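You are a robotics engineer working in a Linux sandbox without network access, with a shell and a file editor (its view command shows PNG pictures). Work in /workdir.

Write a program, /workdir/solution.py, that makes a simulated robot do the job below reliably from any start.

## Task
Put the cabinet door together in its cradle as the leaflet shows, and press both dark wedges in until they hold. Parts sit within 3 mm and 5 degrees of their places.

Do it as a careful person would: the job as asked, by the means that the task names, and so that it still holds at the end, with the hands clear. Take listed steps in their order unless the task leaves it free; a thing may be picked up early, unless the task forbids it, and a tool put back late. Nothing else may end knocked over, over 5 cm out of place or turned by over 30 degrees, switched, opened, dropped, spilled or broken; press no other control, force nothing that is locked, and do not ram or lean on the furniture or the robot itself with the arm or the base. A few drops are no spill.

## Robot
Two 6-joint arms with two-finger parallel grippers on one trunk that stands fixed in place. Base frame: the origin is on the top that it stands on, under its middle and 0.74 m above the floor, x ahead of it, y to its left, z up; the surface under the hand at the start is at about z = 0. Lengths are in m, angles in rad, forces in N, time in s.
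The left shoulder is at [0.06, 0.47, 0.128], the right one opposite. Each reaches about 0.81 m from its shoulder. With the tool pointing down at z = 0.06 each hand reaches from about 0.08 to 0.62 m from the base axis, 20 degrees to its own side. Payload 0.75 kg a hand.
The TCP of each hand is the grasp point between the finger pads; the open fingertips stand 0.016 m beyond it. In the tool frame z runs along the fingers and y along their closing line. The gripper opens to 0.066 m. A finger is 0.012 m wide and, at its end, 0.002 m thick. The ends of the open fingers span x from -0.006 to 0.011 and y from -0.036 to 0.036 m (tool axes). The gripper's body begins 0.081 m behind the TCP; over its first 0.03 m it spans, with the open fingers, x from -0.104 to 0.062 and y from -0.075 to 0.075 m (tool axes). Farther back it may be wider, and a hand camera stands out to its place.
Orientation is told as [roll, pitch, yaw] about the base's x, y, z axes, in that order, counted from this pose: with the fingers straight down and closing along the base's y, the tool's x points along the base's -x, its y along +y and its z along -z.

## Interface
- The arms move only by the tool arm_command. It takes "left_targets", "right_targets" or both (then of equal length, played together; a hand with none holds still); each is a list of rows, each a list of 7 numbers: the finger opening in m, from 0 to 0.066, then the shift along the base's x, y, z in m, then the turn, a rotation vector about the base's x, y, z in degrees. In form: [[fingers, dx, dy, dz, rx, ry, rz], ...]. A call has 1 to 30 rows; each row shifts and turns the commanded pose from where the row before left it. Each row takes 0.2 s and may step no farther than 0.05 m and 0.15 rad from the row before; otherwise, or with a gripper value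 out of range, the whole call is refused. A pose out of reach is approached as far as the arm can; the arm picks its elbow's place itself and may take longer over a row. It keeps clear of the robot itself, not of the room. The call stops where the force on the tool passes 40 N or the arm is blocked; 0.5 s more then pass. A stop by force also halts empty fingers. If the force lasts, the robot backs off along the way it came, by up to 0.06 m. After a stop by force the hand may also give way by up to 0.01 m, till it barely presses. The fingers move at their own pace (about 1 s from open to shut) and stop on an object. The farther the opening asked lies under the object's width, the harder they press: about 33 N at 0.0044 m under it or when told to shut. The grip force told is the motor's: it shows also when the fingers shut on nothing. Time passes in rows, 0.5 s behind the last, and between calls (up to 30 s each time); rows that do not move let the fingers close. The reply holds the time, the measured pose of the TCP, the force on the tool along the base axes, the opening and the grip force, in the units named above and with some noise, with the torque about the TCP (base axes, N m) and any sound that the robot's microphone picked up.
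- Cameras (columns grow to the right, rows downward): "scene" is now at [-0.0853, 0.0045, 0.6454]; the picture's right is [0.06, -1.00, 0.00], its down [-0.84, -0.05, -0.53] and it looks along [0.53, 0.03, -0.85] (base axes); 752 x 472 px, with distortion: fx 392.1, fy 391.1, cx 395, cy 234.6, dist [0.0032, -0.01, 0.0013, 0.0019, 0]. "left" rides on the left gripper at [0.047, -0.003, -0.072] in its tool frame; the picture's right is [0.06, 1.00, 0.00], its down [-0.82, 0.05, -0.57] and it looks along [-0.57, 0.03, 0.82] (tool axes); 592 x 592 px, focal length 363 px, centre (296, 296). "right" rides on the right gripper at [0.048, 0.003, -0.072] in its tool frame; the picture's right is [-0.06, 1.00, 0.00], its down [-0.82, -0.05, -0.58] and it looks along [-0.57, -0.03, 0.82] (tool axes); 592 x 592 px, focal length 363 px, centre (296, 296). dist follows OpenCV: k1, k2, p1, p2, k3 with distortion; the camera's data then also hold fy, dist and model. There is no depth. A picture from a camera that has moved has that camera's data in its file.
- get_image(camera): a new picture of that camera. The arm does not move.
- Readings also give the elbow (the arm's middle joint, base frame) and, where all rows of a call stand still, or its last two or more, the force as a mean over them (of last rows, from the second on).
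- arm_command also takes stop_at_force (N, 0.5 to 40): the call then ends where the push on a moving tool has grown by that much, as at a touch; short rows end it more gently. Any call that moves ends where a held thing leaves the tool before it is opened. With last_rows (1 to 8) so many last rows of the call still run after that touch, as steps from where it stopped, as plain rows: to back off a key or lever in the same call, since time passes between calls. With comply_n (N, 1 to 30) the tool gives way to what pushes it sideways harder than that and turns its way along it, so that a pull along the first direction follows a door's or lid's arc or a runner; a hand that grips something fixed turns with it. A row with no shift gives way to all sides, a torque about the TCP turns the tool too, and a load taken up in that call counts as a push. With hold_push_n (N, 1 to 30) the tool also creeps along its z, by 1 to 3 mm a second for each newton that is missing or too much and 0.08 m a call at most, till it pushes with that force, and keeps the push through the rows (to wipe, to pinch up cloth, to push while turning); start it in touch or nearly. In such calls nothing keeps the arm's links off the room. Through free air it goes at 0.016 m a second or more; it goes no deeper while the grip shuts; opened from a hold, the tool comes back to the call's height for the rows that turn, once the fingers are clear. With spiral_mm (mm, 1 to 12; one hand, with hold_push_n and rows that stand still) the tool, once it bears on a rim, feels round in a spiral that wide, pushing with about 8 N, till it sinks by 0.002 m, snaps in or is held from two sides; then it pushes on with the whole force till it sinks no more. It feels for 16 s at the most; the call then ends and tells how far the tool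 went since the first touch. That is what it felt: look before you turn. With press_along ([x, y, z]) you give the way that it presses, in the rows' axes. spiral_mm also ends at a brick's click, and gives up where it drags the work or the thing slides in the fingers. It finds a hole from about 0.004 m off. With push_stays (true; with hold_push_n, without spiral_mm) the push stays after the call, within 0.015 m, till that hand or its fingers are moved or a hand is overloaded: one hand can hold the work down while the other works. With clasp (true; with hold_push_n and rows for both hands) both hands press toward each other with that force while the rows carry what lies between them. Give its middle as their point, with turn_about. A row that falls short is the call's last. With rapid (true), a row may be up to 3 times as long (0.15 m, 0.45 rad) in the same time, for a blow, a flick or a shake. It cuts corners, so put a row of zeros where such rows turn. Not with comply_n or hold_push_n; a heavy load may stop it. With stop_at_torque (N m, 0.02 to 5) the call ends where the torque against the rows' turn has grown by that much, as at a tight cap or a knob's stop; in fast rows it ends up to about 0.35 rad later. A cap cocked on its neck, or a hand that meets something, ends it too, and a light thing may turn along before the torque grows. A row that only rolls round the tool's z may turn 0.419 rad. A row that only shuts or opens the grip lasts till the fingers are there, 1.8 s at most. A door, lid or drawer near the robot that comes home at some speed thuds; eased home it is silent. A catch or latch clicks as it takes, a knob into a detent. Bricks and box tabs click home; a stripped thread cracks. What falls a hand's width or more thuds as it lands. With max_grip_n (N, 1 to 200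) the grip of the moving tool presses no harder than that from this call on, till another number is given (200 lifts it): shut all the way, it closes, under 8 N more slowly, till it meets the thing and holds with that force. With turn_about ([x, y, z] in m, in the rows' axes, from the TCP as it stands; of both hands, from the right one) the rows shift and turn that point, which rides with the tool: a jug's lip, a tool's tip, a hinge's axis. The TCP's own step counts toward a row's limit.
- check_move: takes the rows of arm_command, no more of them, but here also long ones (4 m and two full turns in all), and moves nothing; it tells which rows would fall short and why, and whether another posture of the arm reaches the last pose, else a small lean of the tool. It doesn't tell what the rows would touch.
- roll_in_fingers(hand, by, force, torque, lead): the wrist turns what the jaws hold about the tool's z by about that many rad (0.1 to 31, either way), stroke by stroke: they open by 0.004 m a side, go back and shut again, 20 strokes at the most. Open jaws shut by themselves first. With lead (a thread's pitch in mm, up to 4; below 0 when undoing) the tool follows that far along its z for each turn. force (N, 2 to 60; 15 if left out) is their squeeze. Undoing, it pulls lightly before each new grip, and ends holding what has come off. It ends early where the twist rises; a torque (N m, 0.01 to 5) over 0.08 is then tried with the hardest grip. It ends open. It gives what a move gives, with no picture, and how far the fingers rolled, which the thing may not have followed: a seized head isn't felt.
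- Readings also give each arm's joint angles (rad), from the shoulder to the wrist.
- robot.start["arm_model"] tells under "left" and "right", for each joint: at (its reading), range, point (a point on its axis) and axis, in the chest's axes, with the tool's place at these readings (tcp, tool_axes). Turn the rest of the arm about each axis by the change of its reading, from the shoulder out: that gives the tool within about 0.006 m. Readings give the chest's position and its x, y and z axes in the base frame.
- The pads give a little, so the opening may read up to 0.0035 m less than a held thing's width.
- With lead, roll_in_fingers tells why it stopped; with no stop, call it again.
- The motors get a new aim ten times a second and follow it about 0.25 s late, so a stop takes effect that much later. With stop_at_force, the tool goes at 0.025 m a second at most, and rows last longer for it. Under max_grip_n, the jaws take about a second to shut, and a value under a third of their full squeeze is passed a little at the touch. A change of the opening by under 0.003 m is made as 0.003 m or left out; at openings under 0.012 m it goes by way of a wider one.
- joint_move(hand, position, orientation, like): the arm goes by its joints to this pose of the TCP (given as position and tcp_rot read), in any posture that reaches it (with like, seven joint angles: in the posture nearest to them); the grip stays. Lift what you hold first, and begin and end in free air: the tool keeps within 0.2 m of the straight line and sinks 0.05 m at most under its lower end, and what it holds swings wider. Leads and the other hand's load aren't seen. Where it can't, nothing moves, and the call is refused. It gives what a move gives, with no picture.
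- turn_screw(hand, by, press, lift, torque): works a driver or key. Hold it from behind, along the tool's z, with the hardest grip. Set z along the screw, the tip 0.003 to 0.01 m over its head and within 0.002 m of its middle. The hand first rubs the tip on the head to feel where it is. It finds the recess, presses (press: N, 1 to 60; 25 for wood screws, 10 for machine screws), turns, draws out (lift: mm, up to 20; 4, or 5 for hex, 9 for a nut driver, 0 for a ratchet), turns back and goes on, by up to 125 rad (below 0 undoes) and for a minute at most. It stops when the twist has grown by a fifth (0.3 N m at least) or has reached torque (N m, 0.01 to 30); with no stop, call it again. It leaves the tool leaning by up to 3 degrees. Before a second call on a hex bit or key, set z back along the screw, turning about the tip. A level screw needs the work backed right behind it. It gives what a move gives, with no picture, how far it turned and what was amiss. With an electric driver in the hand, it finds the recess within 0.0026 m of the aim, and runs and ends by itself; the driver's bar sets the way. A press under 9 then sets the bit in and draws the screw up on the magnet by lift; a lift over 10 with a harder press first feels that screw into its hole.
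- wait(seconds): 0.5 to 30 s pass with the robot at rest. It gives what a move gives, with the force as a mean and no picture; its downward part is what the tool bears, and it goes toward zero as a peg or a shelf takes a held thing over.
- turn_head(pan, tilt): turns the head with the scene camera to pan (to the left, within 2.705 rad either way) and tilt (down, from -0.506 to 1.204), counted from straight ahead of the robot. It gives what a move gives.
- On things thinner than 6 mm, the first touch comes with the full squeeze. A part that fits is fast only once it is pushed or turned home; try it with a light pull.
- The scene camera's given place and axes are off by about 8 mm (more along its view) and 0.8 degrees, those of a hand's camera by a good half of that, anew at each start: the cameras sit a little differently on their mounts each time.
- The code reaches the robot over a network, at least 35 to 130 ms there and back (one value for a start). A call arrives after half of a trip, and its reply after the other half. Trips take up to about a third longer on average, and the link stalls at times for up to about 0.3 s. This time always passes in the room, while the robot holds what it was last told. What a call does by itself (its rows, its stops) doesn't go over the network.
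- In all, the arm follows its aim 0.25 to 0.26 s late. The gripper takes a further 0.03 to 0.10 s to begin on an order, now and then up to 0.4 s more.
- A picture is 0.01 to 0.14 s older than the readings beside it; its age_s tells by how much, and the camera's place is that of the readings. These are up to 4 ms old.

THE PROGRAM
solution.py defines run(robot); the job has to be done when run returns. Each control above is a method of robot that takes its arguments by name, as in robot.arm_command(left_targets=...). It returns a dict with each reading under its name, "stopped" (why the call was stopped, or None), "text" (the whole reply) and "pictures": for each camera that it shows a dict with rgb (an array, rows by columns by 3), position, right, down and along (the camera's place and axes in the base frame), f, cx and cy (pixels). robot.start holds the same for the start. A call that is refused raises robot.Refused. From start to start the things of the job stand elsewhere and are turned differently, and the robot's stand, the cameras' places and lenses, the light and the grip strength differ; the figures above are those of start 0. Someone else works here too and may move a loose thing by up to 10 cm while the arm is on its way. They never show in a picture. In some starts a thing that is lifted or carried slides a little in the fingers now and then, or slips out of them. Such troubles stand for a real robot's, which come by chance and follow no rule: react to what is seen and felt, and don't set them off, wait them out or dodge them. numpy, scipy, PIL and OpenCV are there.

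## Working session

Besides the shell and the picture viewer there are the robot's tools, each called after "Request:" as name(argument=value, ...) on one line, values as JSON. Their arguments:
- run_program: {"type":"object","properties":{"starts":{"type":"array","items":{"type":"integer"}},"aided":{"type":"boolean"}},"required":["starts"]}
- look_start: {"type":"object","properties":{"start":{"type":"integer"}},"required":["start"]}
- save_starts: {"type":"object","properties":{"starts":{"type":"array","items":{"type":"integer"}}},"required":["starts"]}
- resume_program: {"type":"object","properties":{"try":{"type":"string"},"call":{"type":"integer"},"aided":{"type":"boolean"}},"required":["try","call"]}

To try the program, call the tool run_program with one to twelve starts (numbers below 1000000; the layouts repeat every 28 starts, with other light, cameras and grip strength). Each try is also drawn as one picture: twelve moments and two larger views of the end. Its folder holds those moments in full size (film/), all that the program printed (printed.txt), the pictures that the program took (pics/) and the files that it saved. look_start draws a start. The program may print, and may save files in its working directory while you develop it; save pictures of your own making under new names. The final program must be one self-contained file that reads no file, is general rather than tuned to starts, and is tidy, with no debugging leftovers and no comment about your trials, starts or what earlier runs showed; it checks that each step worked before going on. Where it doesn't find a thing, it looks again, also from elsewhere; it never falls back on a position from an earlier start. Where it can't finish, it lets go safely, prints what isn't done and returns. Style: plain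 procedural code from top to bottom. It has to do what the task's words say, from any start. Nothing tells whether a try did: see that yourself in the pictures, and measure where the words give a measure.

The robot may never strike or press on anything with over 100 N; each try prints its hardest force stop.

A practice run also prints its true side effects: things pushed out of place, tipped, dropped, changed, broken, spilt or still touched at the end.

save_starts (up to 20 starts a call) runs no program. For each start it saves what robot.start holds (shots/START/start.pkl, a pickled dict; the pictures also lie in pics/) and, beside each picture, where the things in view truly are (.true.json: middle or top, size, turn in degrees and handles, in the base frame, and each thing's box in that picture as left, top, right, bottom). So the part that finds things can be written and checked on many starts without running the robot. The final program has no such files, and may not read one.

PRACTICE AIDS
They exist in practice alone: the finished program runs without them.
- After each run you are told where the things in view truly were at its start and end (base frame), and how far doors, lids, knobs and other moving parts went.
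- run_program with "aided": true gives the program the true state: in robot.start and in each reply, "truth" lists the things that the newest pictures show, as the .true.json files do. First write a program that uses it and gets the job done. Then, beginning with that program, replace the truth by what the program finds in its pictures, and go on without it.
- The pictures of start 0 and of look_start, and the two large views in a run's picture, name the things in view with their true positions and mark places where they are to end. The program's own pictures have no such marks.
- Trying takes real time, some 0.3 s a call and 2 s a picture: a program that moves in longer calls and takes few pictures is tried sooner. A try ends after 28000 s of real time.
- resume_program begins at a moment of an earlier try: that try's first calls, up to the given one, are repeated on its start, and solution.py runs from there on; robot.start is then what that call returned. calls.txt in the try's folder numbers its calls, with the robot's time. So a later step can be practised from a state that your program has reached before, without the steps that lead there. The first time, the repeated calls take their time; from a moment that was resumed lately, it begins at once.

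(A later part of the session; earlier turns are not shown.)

```bash
cd /workdir; cat src/e_plan.py src/f_move.py
```

```text
# ---------------------------------------------------------------- room to move

# Balls that cover the arm, as x, y, z and radius in millimetres in each link's frame.
FINGER_BALLS = np.array([
    (3, 1, 15, 1.5), (7, 1, 15, 1.5), (0, 2.5, 8, 2.5), (9, 2.5, 8, 2.5), (-2, 4, 0, 3.7), (10, 4, 0, 3.7),
    (-5, 6, -10, 5.5), (12, 6, -10, 5.5), (-9, 8.5, -22, 7.5), (14, 8.5, -22, 7.5), (-13, 11, -35, 10),
    (16, 11, -35, 10), (-14, 14, -50, 13), (15, 14, -50, 13), (-10, 15, -66, 13), (10, 15, -66, 13)]) / 1000
PALM_BALLS = np.array(
    [(x, y, -88, 16) for x in (-10, 10) for y in (-64, -42, -20, 0, 20, 42, 64)]
    + [(51, 0, -82, 15), (32, 0, -85, 9), (-8, 0, -118, 32), (-60, 0, -125, 24), (-85, 2, -120, 30),
       (-108, 2, -112, 28)]) / 1000
LINK_BALLS = {1: np.array([(0, 0, z, 28) for z in (120, 165, 210, 255)] + [(20, 0, 300, 45)]) / 1000,
              2: np.array([(0, 0, z, r) for z, r in ((0, 52), (50, 50), (95, 40), (135, 28), (170, 28),
                                                     (205, 38), (245, 38))]) / 1000,
              4: np.array([(0, 0, 0, 42), (0, 0, 40, 32)]) / 1000}
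LEVERS = np.array([0.6, 0.6, 0.5, 0.25, 0.3, 0.15])
PARKED = np.array([0.0, -0.6, 1.6, 0.0, 1.9, 0.0])
ROOM = 0.022


def hand_balls(opening):
    finger = FINGER_BALLS + [0, opening / 2, 0, 0]
    return np.vstack([finger, finger * [1, -1, 1, 1], PALM_BALLS])


def gaps_to(bodies, centres, radii):
    """For each row of balls, their least distance from the bodies; at most about ROOM."""
    points, sizes = centres.reshape(-1, 3), np.broadcast_to(radii, centres.shape[:-1]).ravel()
    gaps = np.full(len(points), ROOM + 0.01)
    for shape, frame in bodies:
        local = (points - frame[:3, 3]) @ frame[:3, :3]
        near = np.nonzero(np.maximum(shape["low"] - local, local - shape["high"]).max(1) - sizes < gaps)[0]
        if len(near):
            local = local[near]
            outside = np.maximum(shape["boxes"][:, 0] - local[:, None], local[:, None] - shape["boxes"][:, 1])
            to_box = np.linalg.norm(np.maximum(outside, 0), axis=2) + np.minimum(outside.max(2), 0)
            planes = shape["planes"]
            to_planes = (np.tensordot(local, planes[..., :3], (1, 2)) + planes[..., 3]).max(2)
            gaps[near] = np.minimum(gaps[near], np.maximum(to_box, to_planes).min(1) - sizes[near])
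    return gaps.reshape(centres.shape[:-1]).min(-1)


def placed_balls(axes, origin, balls):
    return balls[:, :3] @ np.swapaxes(axes, -1, -2) + origin[..., None, :]


def room_for(arm, joints, bodies, opening, load=None, floor=0.0):
    """The least clearance of the arm and its load, from the bodies and from itself, in each posture."""
    axes, origins = links(arm["hand"], np.reshape(joints, (-1, 6)), arm["errors"])
    own = hand_balls(opening) if load is None else np.vstack([hand_balls(opening), load])
    hand = placed_balls(axes[5], origins[5], own)
    limbs = np.concatenate([placed_balls(axes[k], origins[k], balls) for k, balls in LINK_BALLS.items()], 1)
    sizes = np.vstack(list(LINK_BALLS.values()))[:, 3]
    outer, outer_sizes = np.concatenate([hand, limbs[:, 5:]], 1), np.r_[own[:, 3], sizes[5:]]
    stands = STANDS + [(SHAPES["head"], pose())]
    inner = np.linalg.norm(hand[:, :, None] - limbs[:, None, :-2], axis=3) - own[:, 3, None] - sizes[:-2]
    return np.min([gaps_to(bodies + stands, outer, outer_sizes), gaps_to(bodies, limbs[:, :5], sizes[:5]),
                   (outer[..., 2] - outer_sizes).min(1) - floor, inner.min((1, 2)) + 0.015], 0)


def load_balls(shape, grip):
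    points = apply(grip, np.vstack([shape["skin"][:70], shape["points"][::len(shape["points"]) // 40 + 1]]))
    return np.c_[points, np.full(len(points), 0.002)]


def route(start, goal, room, rng):
    """Postures that lead from start to goal with room to spare, or None. room(postures) tells the clearance."""
    ends = np.array([start, goal])
    at_ends = np.minimum(room(ends), ROOM) - 0.002

    def passable(one, two):
        path = np.linspace(one, two, 2 + int(np.abs(two - one) @ LEVERS / 0.025))
        need = np.minimum((at_ends + 0.08 * np.abs(path[:, None] - ends) @ LEVERS).min(1), ROOM)
        return all((room(path[part]) >= need[part]).all() for part in (np.s_[2::5], np.s_[:]) if len(path[part]))

    trees, path = [[(start, None)], [(goal, None)]], [start, goal] if passable(start, goal) else None
    for attempt in range(900):
        if path:
            break
        grown, other = trees[attempt % 2], trees[1 - attempt % 2]
        aim = rng.uniform(np.maximum(ends.min(0) - 0.9, LOWEST), np.minimum(ends.max(0) + 0.9, HIGHEST))
        if attempt % 6 < 2:
            aim = grown[rng.integers(len(grown))][0] - rng.uniform(0, 0.4, 6) * [0, 1, 1, 0, 0, 0]
        parent = min(grown, key=lambda node: length((node[0] - aim) * LEVERS))
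        stride = min(1.0, rng.uniform(0.04, 0.3) / (length((aim - parent[0]) * LEVERS) + 1e-9))
        node = (np.clip(parent[0] + stride * (aim - parent[0]), LOWEST, HIGHEST), parent)
        if not passable(parent[0], node[0]):
            continue
        grown.append(node)
        twin = min(other, key=lambda near: length((near[0] - node[0]) * LEVERS))
        if passable(node[0], twin[0]):
            path = []
            for branch in (twin, node) if attempt % 2 else (node, twin):
                path.reverse()
                while branch:
                    path.append(branch[0])
                    branch = branch[1]
    if not path:
        return None
    short, at = [], 0
    while at < len(path) - 1:
        at = next(k for k in range(len(path) - 1, at, -1) if k == at + 1 or passable(path[at], path[k]))
        short.append(path[at])
    return short


def strain(joints):
    """A cost for postures near a stretched elbow, a straight wrist or a joint's end."""
    return (3 * np.maximum(0.65 - joints[..., 2], 0) + 4 * np.maximum(0.45 - np.abs(joints[..., 4]), 0)
            + 2 * np.maximum(0.25 - np.minimum(joints - LOWEST, HIGHEST - joints), 0).sum(-1)
            + 0.05 * np.abs(joints[..., 3]))


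def reachable(arm, tools):
    """For chains of tool poses (chains, poses, 4, 4): which of them the arm can follow, its joints, their strain."""
    joints = postures(arm["hand"], tools, arm["errors"])
    smooth = (np.abs(np.diff(joints, axis=2)) < 0.9).all((2, 3)) & np.isfinite(joints).all((2, 3))
    smooth &= (np.abs(joints[..., 4]) > 0.15).all(2)
    way, chain = np.nonzero(smooth)
    return chain, joints[way, chain], strain(joints[way, chain]).max(1, initial=0)


# ---------------------------------------------------------------- grasps

PINCH = np.array([0.003, 0.0, 0.008])       # the middle of the pads, in the tool's frame
BACK_OFF = 0.045

# Per kind: the axis that the fingers close along, the width there, and the places to pinch, in millimetres.
PINCHES = {
    "rail": [(0, 20, [(0, y, z) for y in (-12, 0, 12) for z in range(-48, 49, 16)]),
             (1, 45, [(x, 0, z) for x in (-4, 0, 4) for z in range(-48, 49, 16)]),
             (1, 27, [(x, 0, z) for x in (-1.5, 1.5) for z in (-76, 76)])],
    "panel": [(0, 16, [(0, y, z) for y in (-24, 0, 24) for z in (-32, 0, 32)])],
    "upper stile": [(0, 20, [(0, y, z) for y in (-24, -12, 0, 12, 24) for z in (-12, 0, 8, 14, 18)]),
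                    (2, 45, [(x, y, 0) for x in (-3, 0, 3) for y in (-24, 0, 24)])],
    "wedge": [(0, 7.4, [(0, 0, z) for z in (-14, -6, 2, 8, 14, 19)]),
              (1, 9.5, [(x, 0, z) for x in (-6.5, 6.5) for z in (-6, 2, 10)])],
}
HALF_TURNS = [pose(), turn(z=np.pi), turn(y=np.pi), turn(x=np.pi)]
SYMMETRIES = {"rail": HALF_TURNS, "middle rail": HALF_TURNS, "end rail": HALF_TURNS[::2], "panel": HALF_TURNS,
              "upper stile": HALF_TURNS[:2], "wedge": HALF_TURNS[:2]}


def make_grasps(kind):
    """Tool poses in the part's frame that hold it, with their widths and a cost for an unsure hold."""
    tools, widths, costs = [], [], []
    shape = SHAPES[kind]
    for axis, width, pinches in PINCHES[kind]:
        closing, first = np.eye(3)[axis], np.eye(3)[(axis + 1) % 3]
        for pinch in np.array(pinches) / 1000:
            for angle in np.radians(np.arange(0, 360, 15)):
                along = rotation(closing * angle) @ first
                shallow = max(0.0, 0.008 - np.delete(shape["high"] - np.abs(pinch), axis).min())
                for line in (closing, -closing):
                    axes = np.array([np.cross(line, along), line, along]).T
                    tools.append(pose(axes, pinch - axes @ PINCH))
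                    widths.append(width / 1000)
                    costs.append(length(pinch[:2] if kind == "upper stile" else pinch)
                                 * (30 if kind == "upper stile" else 6) + 100 * shallow + (width == 27))
    tools, widths, costs = np.array(tools), np.array(widths), np.array(costs)
    clear = np.zeros(len(tools), bool)
    for width in np.unique(widths):
        balls, these = hand_balls(width + 0.01), tools[widths == width]
        clear[widths == width] = gaps_to([(shape, pose())], placed_balls(these[:, :3, :3], these[:, :3, 3], balls),
                                         balls[:, 3]) > 0.0032
    return tools[clear], widths[clear], costs[clear]


GRASPS = {kind: make_grasps(kind) for kind in PINCHES}
GRASPS["end rail"] = GRASPS["middle rail"] = GRASPS["rail"]


def hands_apart(tools, width, tool, other_width):
    """Clearance between hands at these poses and one more hand, as each comes in or backs off."""
    balls = hand_balls(min(OPEN, width + 0.016))
    gaps = []
    for back, other_back, opening in ((0, 0, other_width), (0.02, 0, other_width), (BACK_OFF, 0, other_width),
                                      (0, 0, other_width + 0.012), (0, 0.02, other_width + 0.012)):
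        moved = tools @ shift(z=-back)
        gaps.append(gaps_to(hand_bodies(tool @ shift(z=-other_back), opening),
                            placed_balls(moved[:, :3, :3], moved[:, :3, 3], balls), balls[:, 3]))
    return np.min(gaps, 0)


# ---------------------------------------------------------------- moving

# A joint starts to move only once its aim leads it by this much, beyond what its load asks for.
FRICTION = np.array([0.0048, 0.0105, 0.0075, 0.003, 0.0025, 0.005])
JERK = np.array([0.001, 0.0015, 0.003, 0.002, 0.002, 0.003])        # how far from its goal it then stops
GIVE = np.array([0.0035, 0.0035, 0.0028, 0.018, 0.012, 0.03])       # radians for each N m


def bodies_of(job, *without):
    """Shapes and poses of the things, but for the named ones."""
    return [(SHAPES[thing["kind"]], thing["pose"]) for name, thing in job["things"].items()
            if name not in without and thing["state"] != "lost"]


def tool_of(arm):
    return tool_pose(arm["hand"], arm["joints"], arm["errors"])


def holder_of(job, name):
    return next((arm for arm in job["arms"].values() if arm["held"] == name), None)


def call(job, control, **arguments):
    """Calls the robot and keeps its readings. Raises RuntimeError on a stop or if a held part is gone."""
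    reply = getattr(job["robot"], control)(**arguments)
    for hand, arm in job["arms"].items():
        read_arm(arm, reply)
        if reply["stopped"] and (arguments.get("hand") == hand or hand + "_targets" in arguments):
            arm["aim"] = arm["joints"].copy()
    for arm in job["arms"].values():
        if arm["held"]:
            thing = job["things"][arm["held"]]
            thing["pose"] = tool_of(arm) @ arm["grip"]
            if arm["width"] < 0.003:
                arm["held"] = None
                thing["state"] = "lost"
                raise RuntimeError(f"the {thing['kind']} slipped out of the hand")
    if reply["stopped"]:
        raise RuntimeError(f"a move was stopped: {reply['stopped']}")
    return reply


def read_arm(arm, reply):
    """Keeps the joint readings, made finer by the reading of the tool's place."""
    hand = arm["hand"]
    joints = np.delete(reply[hand + "_joint angles"], 2)
    axes, origins = links(hand, joints, NO_ERRORS)
    slopes = joint_slopes(hand, axes, origins, origins[5])[:3]
    miss = reply[hand + "_position"] - origins[5]
    arm["joints"] = joints + slopes.T @ np.linalg.solve(slopes @ slopes.T + 0.01 * np.eye(3), miss)
    arm["width"] = reply[hand + "_width"]
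    arm["force"] = np.array(reply[hand + "_contact_force"])


def send(job, arm, aims):
    """Leads the arm through these joint aims, a row for each."""
    for first in range(0, len(aims), 30):
        rows = []
        for aim in aims[first:first + 30]:
            step = difference(tool_pose(arm["hand"], aim, NO_ERRORS), tool_pose(arm["hand"], arm["aim"], NO_ERRORS))
            parts = 1 + int(max(length(step[:3]) / 0.045, length(step[3:]) / 0.14))
            rows += [[arm["opening"], *(step[:3] / parts).tolist(), *np.degrees(step[3:] / parts).tolist()]] * parts
            arm["aim"] = aim
        for start in range(0, len(rows), 30):
            call(job, "arm_command", **{arm["hand"] + "_targets": rows[start:start + 30]})


def set_fingers(job, arm, opening):
    opening = float(np.clip(opening, 0, OPEN))
    if opening != arm["opening"]:
        arm["opening"] = opening
        send(job, arm, [arm["aim"]])


def sag(arm, joints):
    """The lead that the joints need to bear the arm's own weight."""
    axes, origins = links(arm["hand"], joints, NO_ERRORS)
    lifts = joint_slopes(arm["hand"], axes, origins, origins[5] - 0.1 * axes[5][:, 2])[2]
    return lifts * [0, 0.038, 0.028, 0.085, 0.07, 0]


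def swing(job, arm, goal, splits=0):
    """One straight move in joint space; in halves or by rows if the robot refuses it."""
    start, aim = arm["joints"], goal + sag(arm, goal)
    tool = tool_pose(arm["hand"], aim, NO_ERRORS)
    axes = tool[:3, :3] @ TOOL_DOWN
    angles = np.arctan2([axes[2, 1], -axes[2, 0], axes[1, 0]], [axes[2, 2], length(axes[:2, 0]), axes[0, 0]])
    try:
        before, arm["aim"] = arm["aim"], aim
        call(job, "joint_move", hand=arm["hand"], position=tool[:3, 3].tolist(), orientation=angles.tolist(),
             like=np.insert(aim, 2, 0).tolist())
    except job["robot"].Refused:
        arm["aim"] = before
        if splits < 2:
            swing(job, arm, (start + goal) / 2, splits + 1)
            return swing(job, arm, goal, splits + 1)
        send(job, arm, np.linspace(before, aim, 2 + int(np.abs(aim - before).max() / 0.06))[1:])
    if np.abs(difference(tool, tool_pose(arm["hand"], arm["joints"], NO_ERRORS))).max() > 0.1:
        raise RuntimeError(f"the {arm['hand']} arm did not get to its posture")
    seen = aim - arm["joints"] - FRICTION * np.sign(goal - start) - sag(arm, goal)
    arm["lead"] = sag(arm, goal) + np.clip(0.4 * seen, -0.004, 0.004) * (np.abs(goal - start) > 0.04)


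def obstacles_for(job, arm, *without):
    return bodies_of(job, arm["held"], *without) + arm_bodies(job["arms"][OTHER[arm["hand"]]])


def load_of(job, arm):
    return load_balls(SHAPES[job["things"][arm["held"]]["kind"]], arm["grip"]) if arm["held"] else None


def way_out(arm, joints, room):
    """Postures that begin with these and take the hand straight back or up, out of a tight place."""
    tool = tool_pose(arm["hand"], joints, arm["errors"])
    best, most = joints[None], room(joints)[0]
    least = most - 0.002
    for way in (np.array([0, 0, 1]), -tool[:3, 2]):
        tools = np.array([shift(*way * 0.01 * k) @ tool for k in range(13)])
        path = postures(arm["hand"], tools, arm["errors"])[int(joints[4] < 0)]
        for count in range(2, len(path) + 1):
            if most > ROOM or not (np.abs(path[count - 1] - path[count - 2]) < 0.25).all():
                break
            here = room(path[count - 1])[0]
            if here < least:
                break
            if here > most + 0.002:
                best, most = path[:count], here
    return best


def travel(job, arm, goal):
    """Takes the arm and what it holds to a posture, round everything that is known."""
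    if np.abs(goal - arm["joints"]).max() < 0.04:
        return
    bodies, load = obstacles_for(job, arm), load_of(job, arm)

    def room(joints):
        return room_for(arm, joints, bodies, arm["width"], load, job["floor"])

    leaving, coming = way_out(arm, arm["joints"], room), way_out(arm, goal, room)[::-1]
    path = route(leaving[-1], coming[0], room, job["rng"])
    if path is None:
        raise RuntimeError(f"no free way for the {arm['hand']} arm")
    lead_along(job, arm, leaving[1:])
    for corner in path:
        for stage in np.linspace(arm["joints"], corner, 2 + int(np.abs(corner - arm["joints"]) @ LEVERS / 1.1))[1:]:
            swing(job, arm, stage)
    if np.abs(arm["joints"] - coming[0]).max() > 0.15:
        raise RuntimeError(f"the {arm['hand']} arm did not get to its posture")
    lead_along(job, arm, coming[1:], free=True)


def park(job, arm):
    travel(job, arm, PARKED)


def lead_along(job, arm, path, free=False):
    """Leads the joints through these postures, making up for their friction and sag. In free air it learns the sag."""
    if not len(path):
        return
    before = arm["joints"]
    lead = np.clip(arm["aim"] - before, arm["lead"] - FRICTION - 0.005, arm["lead"] + FRICTION + 0.005)
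    aims = []
    for joints, step in zip(path, np.diff(np.vstack([before, path]), axis=0)):
        way = np.sign(step) * (np.abs(step) * min(len(path), 3) > 0.001)
        wanted = arm["lead"] + FRICTION * way
        lead = np.where(way * (wanted - lead) > 0, wanted, lead)
        aims.append(joints + lead)
    send(job, arm, aims)
    arm["lead"] = arm["lead"] + sag(arm, path[-1]) - sag(arm, before)
    if free and np.abs(path[-1] - arm["joints"]).max() < 0.012:
        seen = arm["aim"] - arm["joints"] - FRICTION * way
        arm["lead"] = arm["lead"] + 0.35 * (seen - arm["lead"]) * (way * (arm["joints"] - before) > 0.003)


def follow(job, arm, tools, free=False):
    """Leads the tool through these poses, which lie close to one another."""
    path = postures(arm["hand"], np.array(tools), arm["errors"])[int(arm["joints"][4] < 0)]
    if not (np.abs(np.diff(np.vstack([arm["joints"], path]), axis=0)) < 0.4).all():
        raise RuntimeError(f"the {arm['hand']} arm can't follow a straight line here")
    lead_along(job, arm, path, free)


def steer(job, arm, goal, free=False):
    """Leads the tool along a straight line."""
    start = tool_of(arm)
    change = difference(goal, start)
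    count = 1 + int(max(length(change[:3]), 0.2 * length(change[3:])) / 0.01)
    follow(job, arm, [nudged(start, change * k / count) for k in range(1, count + 1)], free)


def edge_toward(job, arm, goal, points, weights, free):
    """A short move with only those joints whose help outweighs their jerk. Gives False if there are none.

    The weights tell how much a miss of the tool's given points counts, along the base's axes.
    """
    tool = tool_of(arm)
    axes, origins = links(arm["hand"], arm["joints"], arm["errors"])
    scale = np.array(weights) / np.sqrt(len(points))
    slopes = [joint_slopes(arm["hand"], axes, origins, point) for point in apply(tool, points)]
    slopes = np.vstack([scale[:, None] * slope[:3] for slope in slopes] + [0.06 * slopes[0][3:]])
    miss = np.r_[(scale * (apply(goal, points) - apply(tool, points))).ravel(), 0.06 * difference(goal, tool)[3:]]
    best, least = None, miss @ miss
    for chosen in (np.arange(1, 64)[:, None] >> np.arange(6) & 1):
        used = slopes * chosen
        step = np.linalg.solve(used.T @ used + 1e-5 * np.eye(6), used.T @ miss)
        left = ((miss - used @ step) ** 2).sum() + ((used * JERK) ** 2).sum()
        if left < least:
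            best, least = step, left
    if best is not None:
        lead_along(job, arm, arm["joints"] + np.outer([0.5, 1], best), free)
    return best is not None


def settle(job, arm, goal, points=(PINCH,), weights=(1, 1, 1), tries=5):
    """Brings the tool's given points as near to their goal as the joints allow. Gives the miss that is left."""
    if length(difference(goal, tool_of(arm)) * [1, 1, 1, 0.2, 0.2, 0.2]) > 0.008:
        steer(job, arm, goal, free=True)
    for _ in range(tries):
        if not edge_toward(job, arm, goal, points, weights, True):
            break
    return np.linalg.norm((apply(goal, points) - apply(tool_of(arm), points)) * weights, axis=1).max()


def press(job, arm, point, force):
    """Lets the tool's given point bear with this force on what it touches."""
    axes, origins = links(arm["hand"], arm["joints"], arm["errors"])
    torques = force @ joint_slopes(arm["hand"], axes, origins, apply(tool_of(arm), point))[:3]
    aim = arm["joints"] + arm["lead"] + GIVE * torques + FRICTION * np.clip(torques / 0.5, -1, 1) * 0.8
    send(job, arm, np.linspace(arm["aim"], aim, 2 + int(np.abs(aim - arm["aim"]).max() / 0.015))[1:])


# ---------------------------------------------------------------- looking

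def snap(job, camera):
    """A picture whose camera pose is fitted to the cradle and racks; this also calibrates the camera or arm."""
    view = view_of(job["robot"].get_image(camera=camera)["pictures"][camera])
    view["robot"] = STANDS + [body for arm in job["arms"].values() for body in arm_bodies(arm)]
    arm = job["arms"].get(camera)
    jitter = spread_of(0.0004, 0.0012)
    if arm:
        view["pose"], slope = camera_model(arm, arm["joints"])
        doubt, wide = slope @ arm["doubt"] @ slope.T + 2 * jitter, spread_of(0.008, 0.04)
    else:
        view["pose"], doubt = job["scene"] or (view["pose"], spread_of(0.008, 0.015))
        wide = spread_of(0.008, 0.015)
    colour = table_colour(view, bodies_of(job))
    if colour is not None and len(job["table"][camera]) < 7:
        job["table"][camera].append(colour)
    usual = np.median(job["table"][camera] or job["table"]["scene"], 0)
    view["table"] = usual if colour is None else usual - usual.mean() + colour.mean()
    fixed = [(SHAPES[thing["kind"]], thing["pose"]) for thing in job["things"].values() if thing["state"] == "fixed"]
    if not fixed:
        return view
    others = bodies_of(job, *JIG)
    found = fit_camera(view, fixed, others, view["pose"], doubt, job["rng"])
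    for _ in range(3):
        if found["support"] < 0.55 and found["count"] > 60 and (not arm or len(arm["sightings"]) < 6):
            again = fit_camera(view, fixed, others, view["pose"], wide, job["rng"])
            found = again if again["support"] > found["support"] else found
    if found["support"] >= 0.55 and found["count"] > 30:
        view.update(pose=found["pose"], fitted=True)
        if not arm:
            job["scene"] = view["pose"], 2 * jitter
        elif found["count"] > 60:
            trust = np.linalg.inv(np.linalg.inv(found["weight"] / 4 + np.eye(6)) + jitter)
            arm["sightings"].append((arm["joints"], view["pose"], trust))
            calibrate(arm)
    return view


def pictures(job, *cameras):
    call(job, "wait", seconds=0.5)
    return [snap(job, camera) for camera in cameras]


def singly(job, *cameras):
    """Pictures as groups of one, to be fitted one after another."""
    return [[view] for view in pictures(job, *cameras)]


def viewpoint(job, arm, points, distance, liking, without=(), keep_off=()):
    """The posture from which the hand's camera best shows the points; liking(view, joints) adds to the choice."""
    rng, middle = job["rng"], points.mean(0)
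    count = 1500
    rise, heading = rng.uniform(0.15, 1.45, count), rng.uniform(-np.pi, np.pi, count)
    axes = about(2, heading) @ about(1, np.pi / 2 + rise) @ about(2, rng.uniform(-np.pi, np.pi, count))
    cameras = np.tile(np.eye(4), (count, 1, 1))
    cameras[:, :3, 3] = middle - axes[..., 2] * rng.uniform(*distance, (count, 1))
    cameras[:, :3, :3] = axes @ about(0, -rng.uniform(0.0, 0.4, count))
    _, joints, cost = reachable(arm, (cameras @ inverse(arm["mount"]))[:, None])
    joints = joints[:, 0]
    cost = 0.2 * cost + 0.08 * np.abs(joints - arm["joints"]) @ LEVERS
    kept = np.nonzero(cost < np.quantile(np.r_[cost, 9], 0.7))[0][:300]
    if len(kept):
        bodies = obstacles_for(job, arm) + list(keep_off)
        kept = kept[room_for(arm, joints[kept], bodies, arm["width"], None, job["floor"]) > ROOM + 0.005][:60]
    best, most = None, -np.inf
    for index in kept:
        view = {**arm["lens"], "pose": camera_model(arm, joints[index])[0],
                "robot": STANDS + arm_bodies(arm, joints[index])[:2] + arm_bodies(job["arms"][OTHER[arm["hand"]]])}
        shown = showing(view, points, bodies_of(job, *without)).mean()
        worth = shown + liking(view, joints[index]) - cost[index]
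        if shown > 0.2 and worth > most:
            best, most = joints[index], worth
    return best


def look_at(job, arm, points, distance, liking, without=(), keep_off=()):
    """Takes the free hand to a good viewpoint and gives its picture in a list, or an empty list."""
    set_fingers(job, arm, OPEN)
    joints = viewpoint(job, arm, points, distance, liking, without, keep_off)
    if joints is None:
        return []
    travel(job, arm, joints)
    return pictures(job, arm["hand"])


def skin_of(thing):
    return apply(thing["pose"], SHAPES[thing["kind"]]["skin"][:40])


def refit(job, name, groups, doubt):
    """Fits a thing to one group of views after another, about where it should be; the last counts most.

    Keeps the new pose, and gives True, if some group bears it out.
    """
    thing = job["things"][name]
    shape, others = SHAPES[thing["kind"]], bodies_of(job, name)
    seen = False
    for views in filter(None, groups):
        best = None
        for scale in (1, 3, 3, 6, 10):
            found = fit_body(views, shape, others, thing["pose"], doubt * scale ** 2, job["rng"])
            if scale > 1:
                found = fit_body(views, shape, others, found["pose"], doubt, job["rng"])
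            if not best or found["support"] + found["worth"] > best["support"] + best["worth"] + 0.02:
                best = found
            if best["count"] < 8 or (scale > 1 and best["support"] > 0.7):
                break
        if best["support"] > 0.5:
            thing["pose"], seen = best["pose"], True
            doubt = np.linalg.inv(np.linalg.inv(doubt) + best["weight"] / 4) + spread_of(0.0012, 0.006)
    arm = holder_of(job, name)
    if arm:
        arm["grip"] = inverse(tool_of(arm)) @ thing["pose"]
    return seen


def measure_held(job, arm, *groups):
    """Finds how the part lies in the hand. It can slide between the pads and turn about their line."""
    tool, thing = tool_of(arm), job["things"][arm["held"]]
    carry = carried_to(apply(tool, PINCH), thing["pose"][:3, 3])
    doubt = carry @ own_spread(tool, np.array([0.003, 0.0015, 0.003]), np.array([0.015, 0.04, 0.015])) @ carry.T
    if not refit(job, arm["held"], groups, doubt):
        raise RuntimeError(f"the {thing['kind']} can't be made out in the hand")
```

```bash
cd /workdir; cat src/g_find.py src/h_carry.py
```

```text
# ---------------------------------------------------------------- finding the work

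ABOVE_ALL, ABOVE_PARTS = 0.27, 0.12         # how high the hands keep while things are not yet found
LOOSE = {"leaflet": "leaflet", "upper stile": "upper stile", "rail 1": "rail", "rail 2": "rail", "rail 3": "rail"}


def lens_of(view):
    return {key: view[key] for key in ("focus", "centre", "size")}


def begin(robot):
    job = {"robot": robot, "rng": np.random.default_rng(0), "things": {}, "arms": {}, "floor": ABOVE_ALL,
           "scene": None, "table": {camera: [] for camera in ("scene", *HANDS)},
           "scene lens": lens_of(view_of(robot.start["pictures"]["scene"]))}
    for hand in HANDS:
        view = view_of(robot.start["pictures"][hand])
        arm = {"hand": hand, "errors": NO_ERRORS, "doubt": np.diag(ERROR_SPREAD ** 2), "sightings": [],
               "opening": OPEN, "held": None, "lens": lens_of(view)}
        read_arm(arm, robot.start)
        arm["mount"] = inverse(tool_of(arm)) @ view["pose"]
        arm["lead"] = sag(arm, arm["joints"])
        arm["aim"] = arm["joints"] + arm["lead"]
        job["arms"][hand] = arm
    return job


def jig_things(frame):
    """The cradle at this pose, with its racks and what stands in them."""
    things = {name: {"kind": name, "pose": frame @ shift(*offset), "state": "fixed"} for name, offset in JIG.items()}
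    for name, (rack, offset) in STOCK.items():
        things[name] = {"kind": name.split()[0], "pose": things[rack]["pose"] @ shift(*offset), "state": "loose"}
    return things


def find_jig(job):
    """Takes the arms out of the way and finds the cradle and its racks with the scene camera."""
    for arm in job["arms"].values():
        swing(job, arm, arm["joints"] - [0, 0.3, 0, 0, 0, 0])
    for arm in job["arms"].values():
        park(job, arm)
    for pan, tilt in ((0, 1.0), (0.1, 0.92), (-0.1, 1.08), (0, 0.96)):
        call(job, "turn_head", pan=pan, tilt=tilt)
        view, = pictures(job, "scene")
        fits = []
        for kind in ("cradle", "racks"):
            for frame, _ in likely_poses([view], SHAPES[kind], [], True, 3, job["rng"]):
                bodies = bodies_of({"things": jig_things(frame)})
                camera = view["pose"]
                for doubt in (spread_of(0.012, 0.025), spread_of(0.004, 0.008)):
                    found = fit_camera(view, bodies[:len(JIG)], bodies[len(JIG):], camera, doubt, job["rng"])
                    camera = found["pose"]
                fits.append((found["support"] * (found["count"] > 150), inverse(frame) @ camera))
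        support, camera = max(fits, key=lambda fit: fit[0], default=(0, None))
        if support > 0.6:
            told = view["pose"] @ inverse(camera)
            job["jig"] = pose(about(2, np.arctan2(told[1, 0], told[0, 0])), (told[0, 3], told[1, 3], 0))
            job["scene"] = job["jig"] @ camera, spread_of(0.001, 0.002)
            job["things"] = jig_things(job["jig"])
            job["things"].update({name: {"kind": kind, "state": "lost"} for name, kind in LOOSE.items()})
            return
    raise RuntimeError("the cradle can't be found")


def jig_points(job):
    """Points on the tops of the cradle and the racks."""
    tops = []
    for name in JIG:
        points = skin_of(job["things"][name])[:10]
        tops.append(np.c_[points[:, :2], np.full(10, SHAPES[name]["high"][2] + 0.001)])
    return np.vstack(tops)


def survey(job):
    """Calibrates each arm from a number of viewpoints, then finds the loose things in those pictures."""
    views = pictures(job, "scene")
    for arm in job["arms"].values():
        def news(view, joints):
            slope = camera_model(arm, joints)[1]
            unsure = np.linalg.solve(spread_of(0.001, 0.003), slope @ arm["doubt"] @ slope.T)
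            return 0.08 * np.linalg.slogdet(np.eye(6) + unsure)[1]

        for _ in range(14):
            if len(arm["sightings"]) < 6:
                views += look_at(job, arm, jig_points(job), (0.36, 0.55), news)
        park(job, arm)
        if len(arm["sightings"]) < 6:
            raise RuntimeError(f"the {arm['hand']} hand's camera doesn't make out the cradle")
    search(job, [view for view in views if view.get("fitted")])


def search(job, views):
    """Looks round, from more and more places, until all lost things are found."""
    rng = job["rng"]
    spots = np.c_[rng.uniform(TABLE_AREA[0] + 0.1, TABLE_AREA[1] - 0.08, (60, 2)), np.full(60, 0.01)]
    for attempt in range(14):
        hint = None
        for name, thing in job["things"].items():
            if thing["state"] != "lost":
                continue
            shape, card = SHAPES[thing["kind"]], thing["kind"] == "leaflet"
            found = find(views, shape, bodies_of(job), rng, card)
            if not found or found["score"] < (0.35 if card else 0.75) or found["support"] < (0.3 if card else 0.55):
                hint = found and apply(found["pose"], shape["skin"][:40])
                break
            thing.update(pose=found["pose"], state="loose")
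        else:
            job["floor"] = 0.0
            return
        job["floor"] = ABOVE_ALL if card else ABOVE_PARTS
        if hint is None or attempt % 3 == 2:
            seen = sum(showing(view, spots, bodies_of(job)) for view in views) + rng.random(len(spots))
            hint = spots[seen.argmin()] + rng.normal(size=(30, 3)) * [0.05, 0.05, 0]
        arm = job["arms"]["left" if hint[:, 1].mean() + rng.normal() * 0.1 > 0 else "right"]
        views = views + look_at(job, arm, hint, (0.22, 0.45), new_angle(views, hint.mean(0)))
        park(job, arm)
    raise RuntimeError(f"the {thing['kind']} can't be found")


def new_angle(views, point):
    """A liking for viewpoints from which the point has not been seen yet."""
    ways = np.array([unit(view["pose"][:3, 3] - point) for view in views])
    return lambda view, joints: min(np.linalg.norm(ways - unit(view["pose"][:3, 3] - point), axis=1).min(), 0.8)


def lose(job, name):
    job["things"][name]["state"] = "lost"
    raise RuntimeError(f"the {job['things'][name]['kind']} is not where it was")


def check_loose(job):
    """Sees with the scene camera whether the loose things still lie where they were, and finds them if not."""
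    for arm in job["arms"].values():
        park(job, arm)
    view, = pictures(job, "scene")
    for name, thing in job["things"].items():
        if thing["state"] == "loose" and thing["kind"] != "wedge":
            points = apply(thing["pose"], SHAPES[thing["kind"]]["skin"])
            points = points[showing(view, points, bodies_of(job, name))]
            bare = off_colour(view, colours_at(view, project(view, points)[0]), TABLE) <= 0
            if len(points) > 30 and bare.mean() > 0.3:
                thing["state"] = "lost"
    search(job, [view] + look_round(job))


def look_round(job):
    """A picture from each hand, if anything is lost."""
    views = []
    lost = [thing for thing in job["things"].values() if thing["state"] == "lost"]
    for thing in lost[:1]:
        job["floor"] = ABOVE_ALL if thing["kind"] == "leaflet" else ABOVE_PARTS
        around = thing["pose"][:3, 3] * [1, 1, 0] + job["rng"].normal(size=(40, 3)) * [0.08, 0.08, 0]
        for arm in job["arms"].values():
            views += look_at(job, arm, around, (0.3, 0.5), lambda view, joints: 0)
            park(job, arm)
    return views


# ---------------------------------------------------------------- choosing holds

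LIFT = np.array([0, 0, 0.065])
HOVER = 0.012           # above the height at which a part begins to enter
HAND_OVER = 1.2         # its cost against that of awkward holds

# Per kind: the heights above its seat at which it enters and is let go, and its leading points.
FITS = {"rail": (0.044, 0.0, [(0, 0, -RAIL_END)]),
        "panel": (0.173, 0.004, [(0, -0.06, -0.068), (0, 0.06, -0.068)]),
        "upper stile": (0.044, 0.0, [(0, -PITCH, -0.0225), (0, PITCH, -0.0225)]),
        "wedge": (0.038, 0.014, [(0, 0, -WEDGE_END)])}
FITS["end rail"] = FITS["middle rail"] = FITS["rail"]


def seats_for(job, kind):
    """The poses in the door that are still free for this kind of part."""
    ends = [shift(y=-PITCH, z=RAIL_HEIGHT), turn(z=np.pi) @ shift(y=-PITCH, z=RAIL_HEIGHT)]
    wedge = shift(y=0.168, z=DOOR_TOP - 0.0144) @ turn(x=-np.arctan(3 / 48))
    seats = {"rail": ends + [shift(z=RAIL_HEIGHT)], "end rail": ends, "middle rail": [shift(z=RAIL_HEIGHT)],
             "panel": [shift(y=side * PITCH / 2, z=PANEL_HEIGHT) for side in (1, -1)],
             "upper stile": [shift(z=UPPER_HEIGHT)], "wedge": [wedge, turn(z=np.pi) @ wedge]}[kind]
    taken = [thing["seat"][:3, 3] for thing in job["things"].values() if thing["state"] == "placed"]
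    return [seat for seat in (job["jig"] @ seat for seat in seats)
            if all(length(seat[:3, 3] - place) > 0.01 for place in taken)]


def holds(arm, tools, widths, way, bodies):
    """Those of the tool poses that the arm can come in to and can carry from along way.

    Gives their numbers, their postures (backed off, at the part, half way, at the end of the way) and costs.
    """
    chains = np.stack([tools @ shift(z=-BACK_OFF), tools, shift(*way / 2) @ tools, shift(*way) @ tools], 1)
    index, joints, cost = reachable(arm, chains)
    room = np.full(len(index), ROOM)
    for stage in (1, 0, 2, 3):
        for width in np.unique(widths):
            alive = (room > 0.001) & (widths[index] == width)
            if alive.any():
                room[alive] = np.minimum(room[alive], room_for(arm, joints[alive, stage], bodies, width + 0.01))
    kept = room > 0.001
    return index[kept], joints[kept], (cost + 90 * np.maximum(0.008 - room, 0))[kept]


def seat_holds(job, arm, name, seat, tools, widths):
    """Like holds, for putting the part into this seat; the tool poses are given in the seat's frame."""
    entry, release, _ = FITS[job["things"][name]["kind"]]
    return holds(arm, seat @ shift(z=release) @ tools, widths, seat[:3, 2] * (entry + HOVER - release),
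                 bodies_of(job, name))


def good_grasps(job, arm, name):
    """The grasps with which this arm could put the part into a free seat, with their widths and costs."""
    kind = job["things"][name]["kind"]
    tools, widths, costs = GRASPS[kind]
    good = []
    for seat in seats_for(job, kind):
        index, _, cost = seat_holds(job, arm, name, seat, tools, widths)
        good += [(flip @ tools[index], widths[index], costs[index] + cost) for flip in SYMMETRIES[kind]]
    return [np.concatenate(part) for part in zip(*good)]


def some_of(costs, count, rng):
    """Numbers of the cheapest and of some others."""
    order = np.argsort(costs)
    return np.r_[order[:count // 3], rng.permutation(order[count // 3:])[:count - count // 3]].astype(int)


def partners(grasps, tool, width, count, rng):
    """Those of the grasps with which a second hand can take the part from this hold."""
    index = np.nonzero(grasps[0][:, :3, 2] @ tool[:3, 2] < 0.4)[0]
    index = index[some_of(grasps[2][index], count, rng)]
    tools, widths, costs = (part[index] for part in grasps)
    apart = np.zeros(len(index))
    for each in np.unique(widths):
        apart[widths == each] = hands_apart(tools[widths == each], each, tool, width)
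    kept = apart > 0.002
    return tools[kept], widths[kept], (costs + 60 * np.maximum(0.012 - apart, 0))[kept]


def plan_pick(job, name, onward=True):
    """The cheapest way to pick the part up, counting the hand-overs on its way into the door, or None."""
    thing, rng = job["things"][name], job["rng"]
    good = {hand: good_grasps(job, arm, name) if onward else GRASPS[thing["kind"]] for hand, arm in job["arms"].items()}
    plans = []
    for hand, arm in job["arms"].items():
        for direct, (tools, widths, costs) in ((True, good[hand]), (False, GRASPS[thing["kind"]])):
            index, joints, cost = holds(arm, thing["pose"] @ tools, widths, LIFT, bodies_of(job, name))
            cost = cost + costs[index] + rng.uniform(0, 0.05 + 0.3 * thing.get("misses", 0), len(index))
            for k in some_of(cost, 3 if direct else 60, rng):
                total = cost[k] + (0 if direct else HAND_OVER)
                if total > min((plan["cost"] for plan in plans), default=np.inf):
                    continue
                if not direct:
                    after = partners(good[OTHER[hand]], tools[index[k]], widths[index[k]], 200, rng)[2]
                    total += after.min(initial=3 * HAND_OVER)
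                plans.append({"cost": total, "arm": arm, "grasp": tools[index[k]], "width": widths[index[k]],
                              "joints": joints[k]})
    return min(plans, key=lambda plan: plan["cost"], default=None)


def midair(job, arm, count):
    """Poses for the held part out in the open, with the arm's postures there and backed off, and their costs."""
    frames = np.tile(np.eye(4), (count, 1, 1))
    frames[:, :3, :3] = Rotation.from_quat(job["rng"].normal(size=(count, 4))).as_matrix()
    frames[:, :3, 3] = job["rng"].uniform((0.12, -0.15, 0.26), (0.4, 0.15, 0.44), (count, 3))
    tools = frames @ inverse(arm["grip"])
    index, joints, cost = reachable(arm, np.stack([tools, tools @ shift(z=-BACK_OFF)], 1))
    return frames[index], joints, cost + 0.15 * np.abs(joints[:, 0] - arm["joints"]) @ LEVERS


def plan_hand_over(job, giver, grasps):
    """Where the other hand can take the held part with one of these grasps, or None."""
    taker, rng = job["arms"][OTHER[giver["hand"]]], job["rng"]
    tools, widths, costs = partners(grasps, inverse(giver["grip"]), giver["width"], 600, rng)
    if not len(tools):
        return None
    frames, joints, cost = midair(job, giver, 12000)
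    grasp = np.argsort(costs)[(rng.random(len(frames)) ** 2 * len(tools)).astype(int)]
    takes = frames @ tools[grasp]
    index, other_joints, other_cost = reachable(taker, np.stack([takes @ shift(z=-BACK_OFF), takes], 1))
    bodies, load = bodies_of(job, giver["held"]), load_of(job, giver)
    for k in np.argsort(cost[index] + other_cost + costs[grasp[index]])[:150]:
        giving, taking = joints[index[k]], other_joints[k]
        if (room_for(giver, giving, bodies + arm_bodies(taker, taking[1])[3:], OPEN, load).min() > ROOM
                and room_for(taker, taking, bodies + arm_bodies(giver, giving[0])[3:], OPEN).min() > ROOM):
            return {"giving": giving[0], "joints": taking, "grasp": tools[grasp[index[k]]],
                    "width": widths[grasp[index[k]]], "arm": taker}
    return None


# ---------------------------------------------------------------- taking parts

def widest(arm, joints, width, bodies):
    """An opening that leaves room both round a part of this width and to the bodies."""
    openings = np.minimum(width + np.array([0.024, 0.018, 0.014, 0.01]), OPEN)
    rooms = [min(room_for(arm, joints, bodies, opening).min(), (opening - width) / 2) for opening in openings]
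    return openings[int(np.argmax(np.round(rooms, 3)))]


def back_off(job, arm):
    steer(job, arm, tool_of(arm) @ shift(z=-BACK_OFF))


def close_on(job, name, plan):
    """Goes in from the backed-off pose and shuts the fingers on the part; backs off again if that fails."""
    arm, opening = plan["arm"], plan["arm"]["opening"]
    goal = job["things"][name]["pose"] @ plan["grasp"]
    settle(job, arm, goal @ shift(z=-0.03), tries=1)
    for back in (0.02, 0.01, 0):
        steer(job, arm, goal @ shift(z=-back))
        if length(difference(goal @ shift(z=-back), tool_of(arm))[:3]) > 0.006:
            break
    else:
        if settle(job, arm, goal, tries=3) < 0.004:
            set_fingers(job, arm, 0)
            call(job, "wait", seconds=0.5)
            if -0.0045 < arm["width"] - plan["width"] < 0.0025 and arm["width"] > 0.003:
                return
            set_fingers(job, arm, opening)
    back_off(job, arm)
    raise RuntimeError(f"the fingers did not get hold of the {job['things'][name]['kind']}")


def pick(job, name, plan):
    arm, thing = plan["arm"], job["things"][name]
    thing["misses"] = thing.get("misses", 0) + 1
    set_fingers(job, arm, widest(arm, plan["joints"][:2], plan["width"], bodies_of(job, name)))
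    travel(job, arm, plan["joints"][0])
    before = thing["pose"]
    if not refit(job, name, singly(job, "scene", arm["hand"]), spread_of(0.002, 0.015)):
        lose(job, name)
    if np.abs(apply(thing["pose"] @ plan["grasp"], PINCH) - apply(before @ plan["grasp"], PINCH)).max() > 0.008:
        raise RuntimeError(f"the {thing['kind']} has shifted")
    close_on(job, name, plan)
    arm.update(held=name, grip=inverse(plan["grasp"]))
    thing.update(state="held", misses=0)
    steer(job, arm, shift(*LIFT) @ tool_of(arm))
    measure_held(job, arm, *singly(job, "scene", arm["hand"]))


def hand_over(job, giver, plan):
    taker, name = plan["arm"], giver["held"]
    park(job, taker)
    travel(job, giver, plan["giving"])
    set_fingers(job, taker, plan["width"] + 0.016)
    measure_held(job, giver, *singly(job, giver["hand"], "scene"))
    travel(job, taker, plan["joints"][0])
    measure_held(job, giver, *singly(job, taker["hand"]))
    close_on(job, name, plan)
    giver["held"] = None
    taker.update(held=name, grip=inverse(plan["grasp"]))
    set_fingers(job, giver, giver["width"] + 0.012)
    back_off(job, giver)
    measure_held(job, taker, *singly(job, "scene", taker["hand"]))
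    park(job, giver)


def door_to_come(job, kind):
    """The parts that will stand in the cradle by the time that this kind of part is wanted."""
    kinds = ("rail", "panel") if kind == "upper stile" else ("rail",)
    return [(SHAPES[each], seat) for each in kinds for seat in seats_for(job, each)]


def set_down(job, arm):
    """Lays the held part on a free spot of the table, where it can be taken again beside the growing door."""
    name, rng, count = arm["held"], job["rng"], 6000
    thing = job["things"][name]
    shape = SHAPES[thing["kind"]]
    rests = np.array([pose()] if thing["kind"] == "upper stile" else
                     [turn(*way * np.pi / 2) for way in np.vstack([np.eye(3)[:2], -np.eye(3)[:2]])])
    frames = rests[rng.integers(len(rests), size=count)]
    frames[:, :3, :3] = about(2, rng.uniform(-np.pi, np.pi, count)) @ frames[:, :3, :3]
    frames[:, :2, 3] = rng.uniform((0.05, -0.3), (0.55, 0.4), (count, 2))
    frames[:, 2, 3] = np.abs(frames[:, 2, :3]) @ shape["high"]
    bodies = bodies_of(job, name) + door_to_come(job, thing["kind"])
    rim = load_balls(shape, pose())
    room = gaps_to(bodies + STANDS, placed_balls(frames[:, :3, :3], frames[:, :3, 3], rim), rim[:, 3])
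    frames, room = frames[room > 0.012], room[room > 0.012]
    index, joints, cost = holds(arm, frames @ inverse(arm["grip"]), np.full(len(frames), arm["width"] + 0.01), LIFT, bodies)
    if not len(index):
        raise RuntimeError(f"there is no free spot for the {thing['kind']}")
    cost = cost - 40 * room[index] + 0.5 * np.abs(joints[:, 1] - arm["joints"]) @ LEVERS
    frame, joints = frames[index[cost.argmin()]], joints[cost.argmin()]
    park(job, job["arms"][OTHER[arm["hand"]]])
    travel(job, arm, joints[-1])
    measure_held(job, arm, *singly(job, arm["hand"], "scene"))
    settle(job, arm, shift(z=0.008) @ frame @ inverse(arm["grip"]), tries=1)
    steer(job, arm, shift(z=-0.003) @ frame @ inverse(arm["grip"]))
    arm["held"] = None
    thing.update(state="loose", pose=frame, moved=True)
    set_fingers(job, arm, widest(arm, joints[:2], arm["width"], bodies_of(job, name)))
    back_off(job, arm)
    if not refit(job, name, singly(job, arm["hand"], "scene"), spread_of(0.002, 0.015)):
        lose(job, name)


def edge_points(side):
    """Rows of points across one edge of a rail: its two rims, and between them where a groove would be."""
    return np.array([[(x, side * 0.0225, z) for x in (-0.007, -0.0025, 0, 0.0025, 0.007)]
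                     for z in np.linspace(-0.052, 0.052, 21)])


def show_edge(job, arm, side):
    """Turns one edge of the held rail to the scene camera, and gives the picture."""
    frames, joints, cost = midair(job, arm, 12000)
    sights = np.einsum("nij,ni->nj", frames[:, :3, :3], job["scene"][0][:3, 3] - frames[:, :3, 3])
    far = np.linalg.norm(sights, axis=1)
    sights /= far[:, None]
    cost = cost + 4 * far + 3 * np.abs(np.abs(sights[:, 0]) - 0.45) + 9 * np.maximum(0.6 - side * sights[:, 1], 0)
    best = np.argsort(cost)[:250]
    best = best[room_for(arm, joints[best, 0], obstacles_for(job, arm), arm["width"], load_of(job, arm)) > ROOM]
    if not len(best):
        raise RuntimeError("the rail can't be turned to the camera")
    for k in best:
        view = {**job["scene lens"], "pose": job["scene"][0], "robot": arm_bodies(arm, joints[k, 0])}
        shown = showing(view, apply(frames[k], edge_points(side)).reshape(-1, 3), []).reshape(-1, 5).all(1)
        cost[k] += 10 * max(0.55 - shown.mean(), 0)
    travel(job, arm, joints[best[cost[best].argmin()], 0])
    views = pictures(job, "scene")
    measure_held(job, arm, views)
    return views[0]


def groove_contrast(job, name, view, side):
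    """How much the middle of this edge of the rail differs in brightness from its rims."""
    points = apply(job["things"][name]["pose"], edge_points(side).reshape(-1, 3))
    shown = showing(view, points, bodies_of(job, name)).reshape(-1, 5).all(1)
    light = np.log(colours_at(view, project(view, points)[0]).mean(1) + 4).reshape(-1, 5)[shown]
    if len(light) < 5:
        return None
    light = np.median(light - light[:, [0, 4]].mean(1, keepdims=True), 0)
    return np.abs(light[1:4]).max() - abs(light[0])


def read_grooves(job, arm):
    """Finds out which edges of the held rail have a groove, and so which rail it is."""
    name = arm["held"]
    grooved = {}
    for side in (1, -1):
        for _ in range(4):
            contrast = groove_contrast(job, name, show_edge(job, arm, side), side)
            if contrast is not None and not 0.12 < contrast < 0.3:
                grooved[side] = contrast >= 0.3
                break
    kind = "middle rail" if all(grooved.values()) else "end rail"
    if len(grooved) < 2 or not any(grooved.values()) or not seats_for(job, kind):
        raise RuntimeError("the rail's grooves can't be made out")
    if not grooved[1]:
        arm["grip"] = arm["grip"] @ turn(z=np.pi)
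    job["things"][name].update(kind=kind, pose=tool_of(arm) @ arm["grip"])
```

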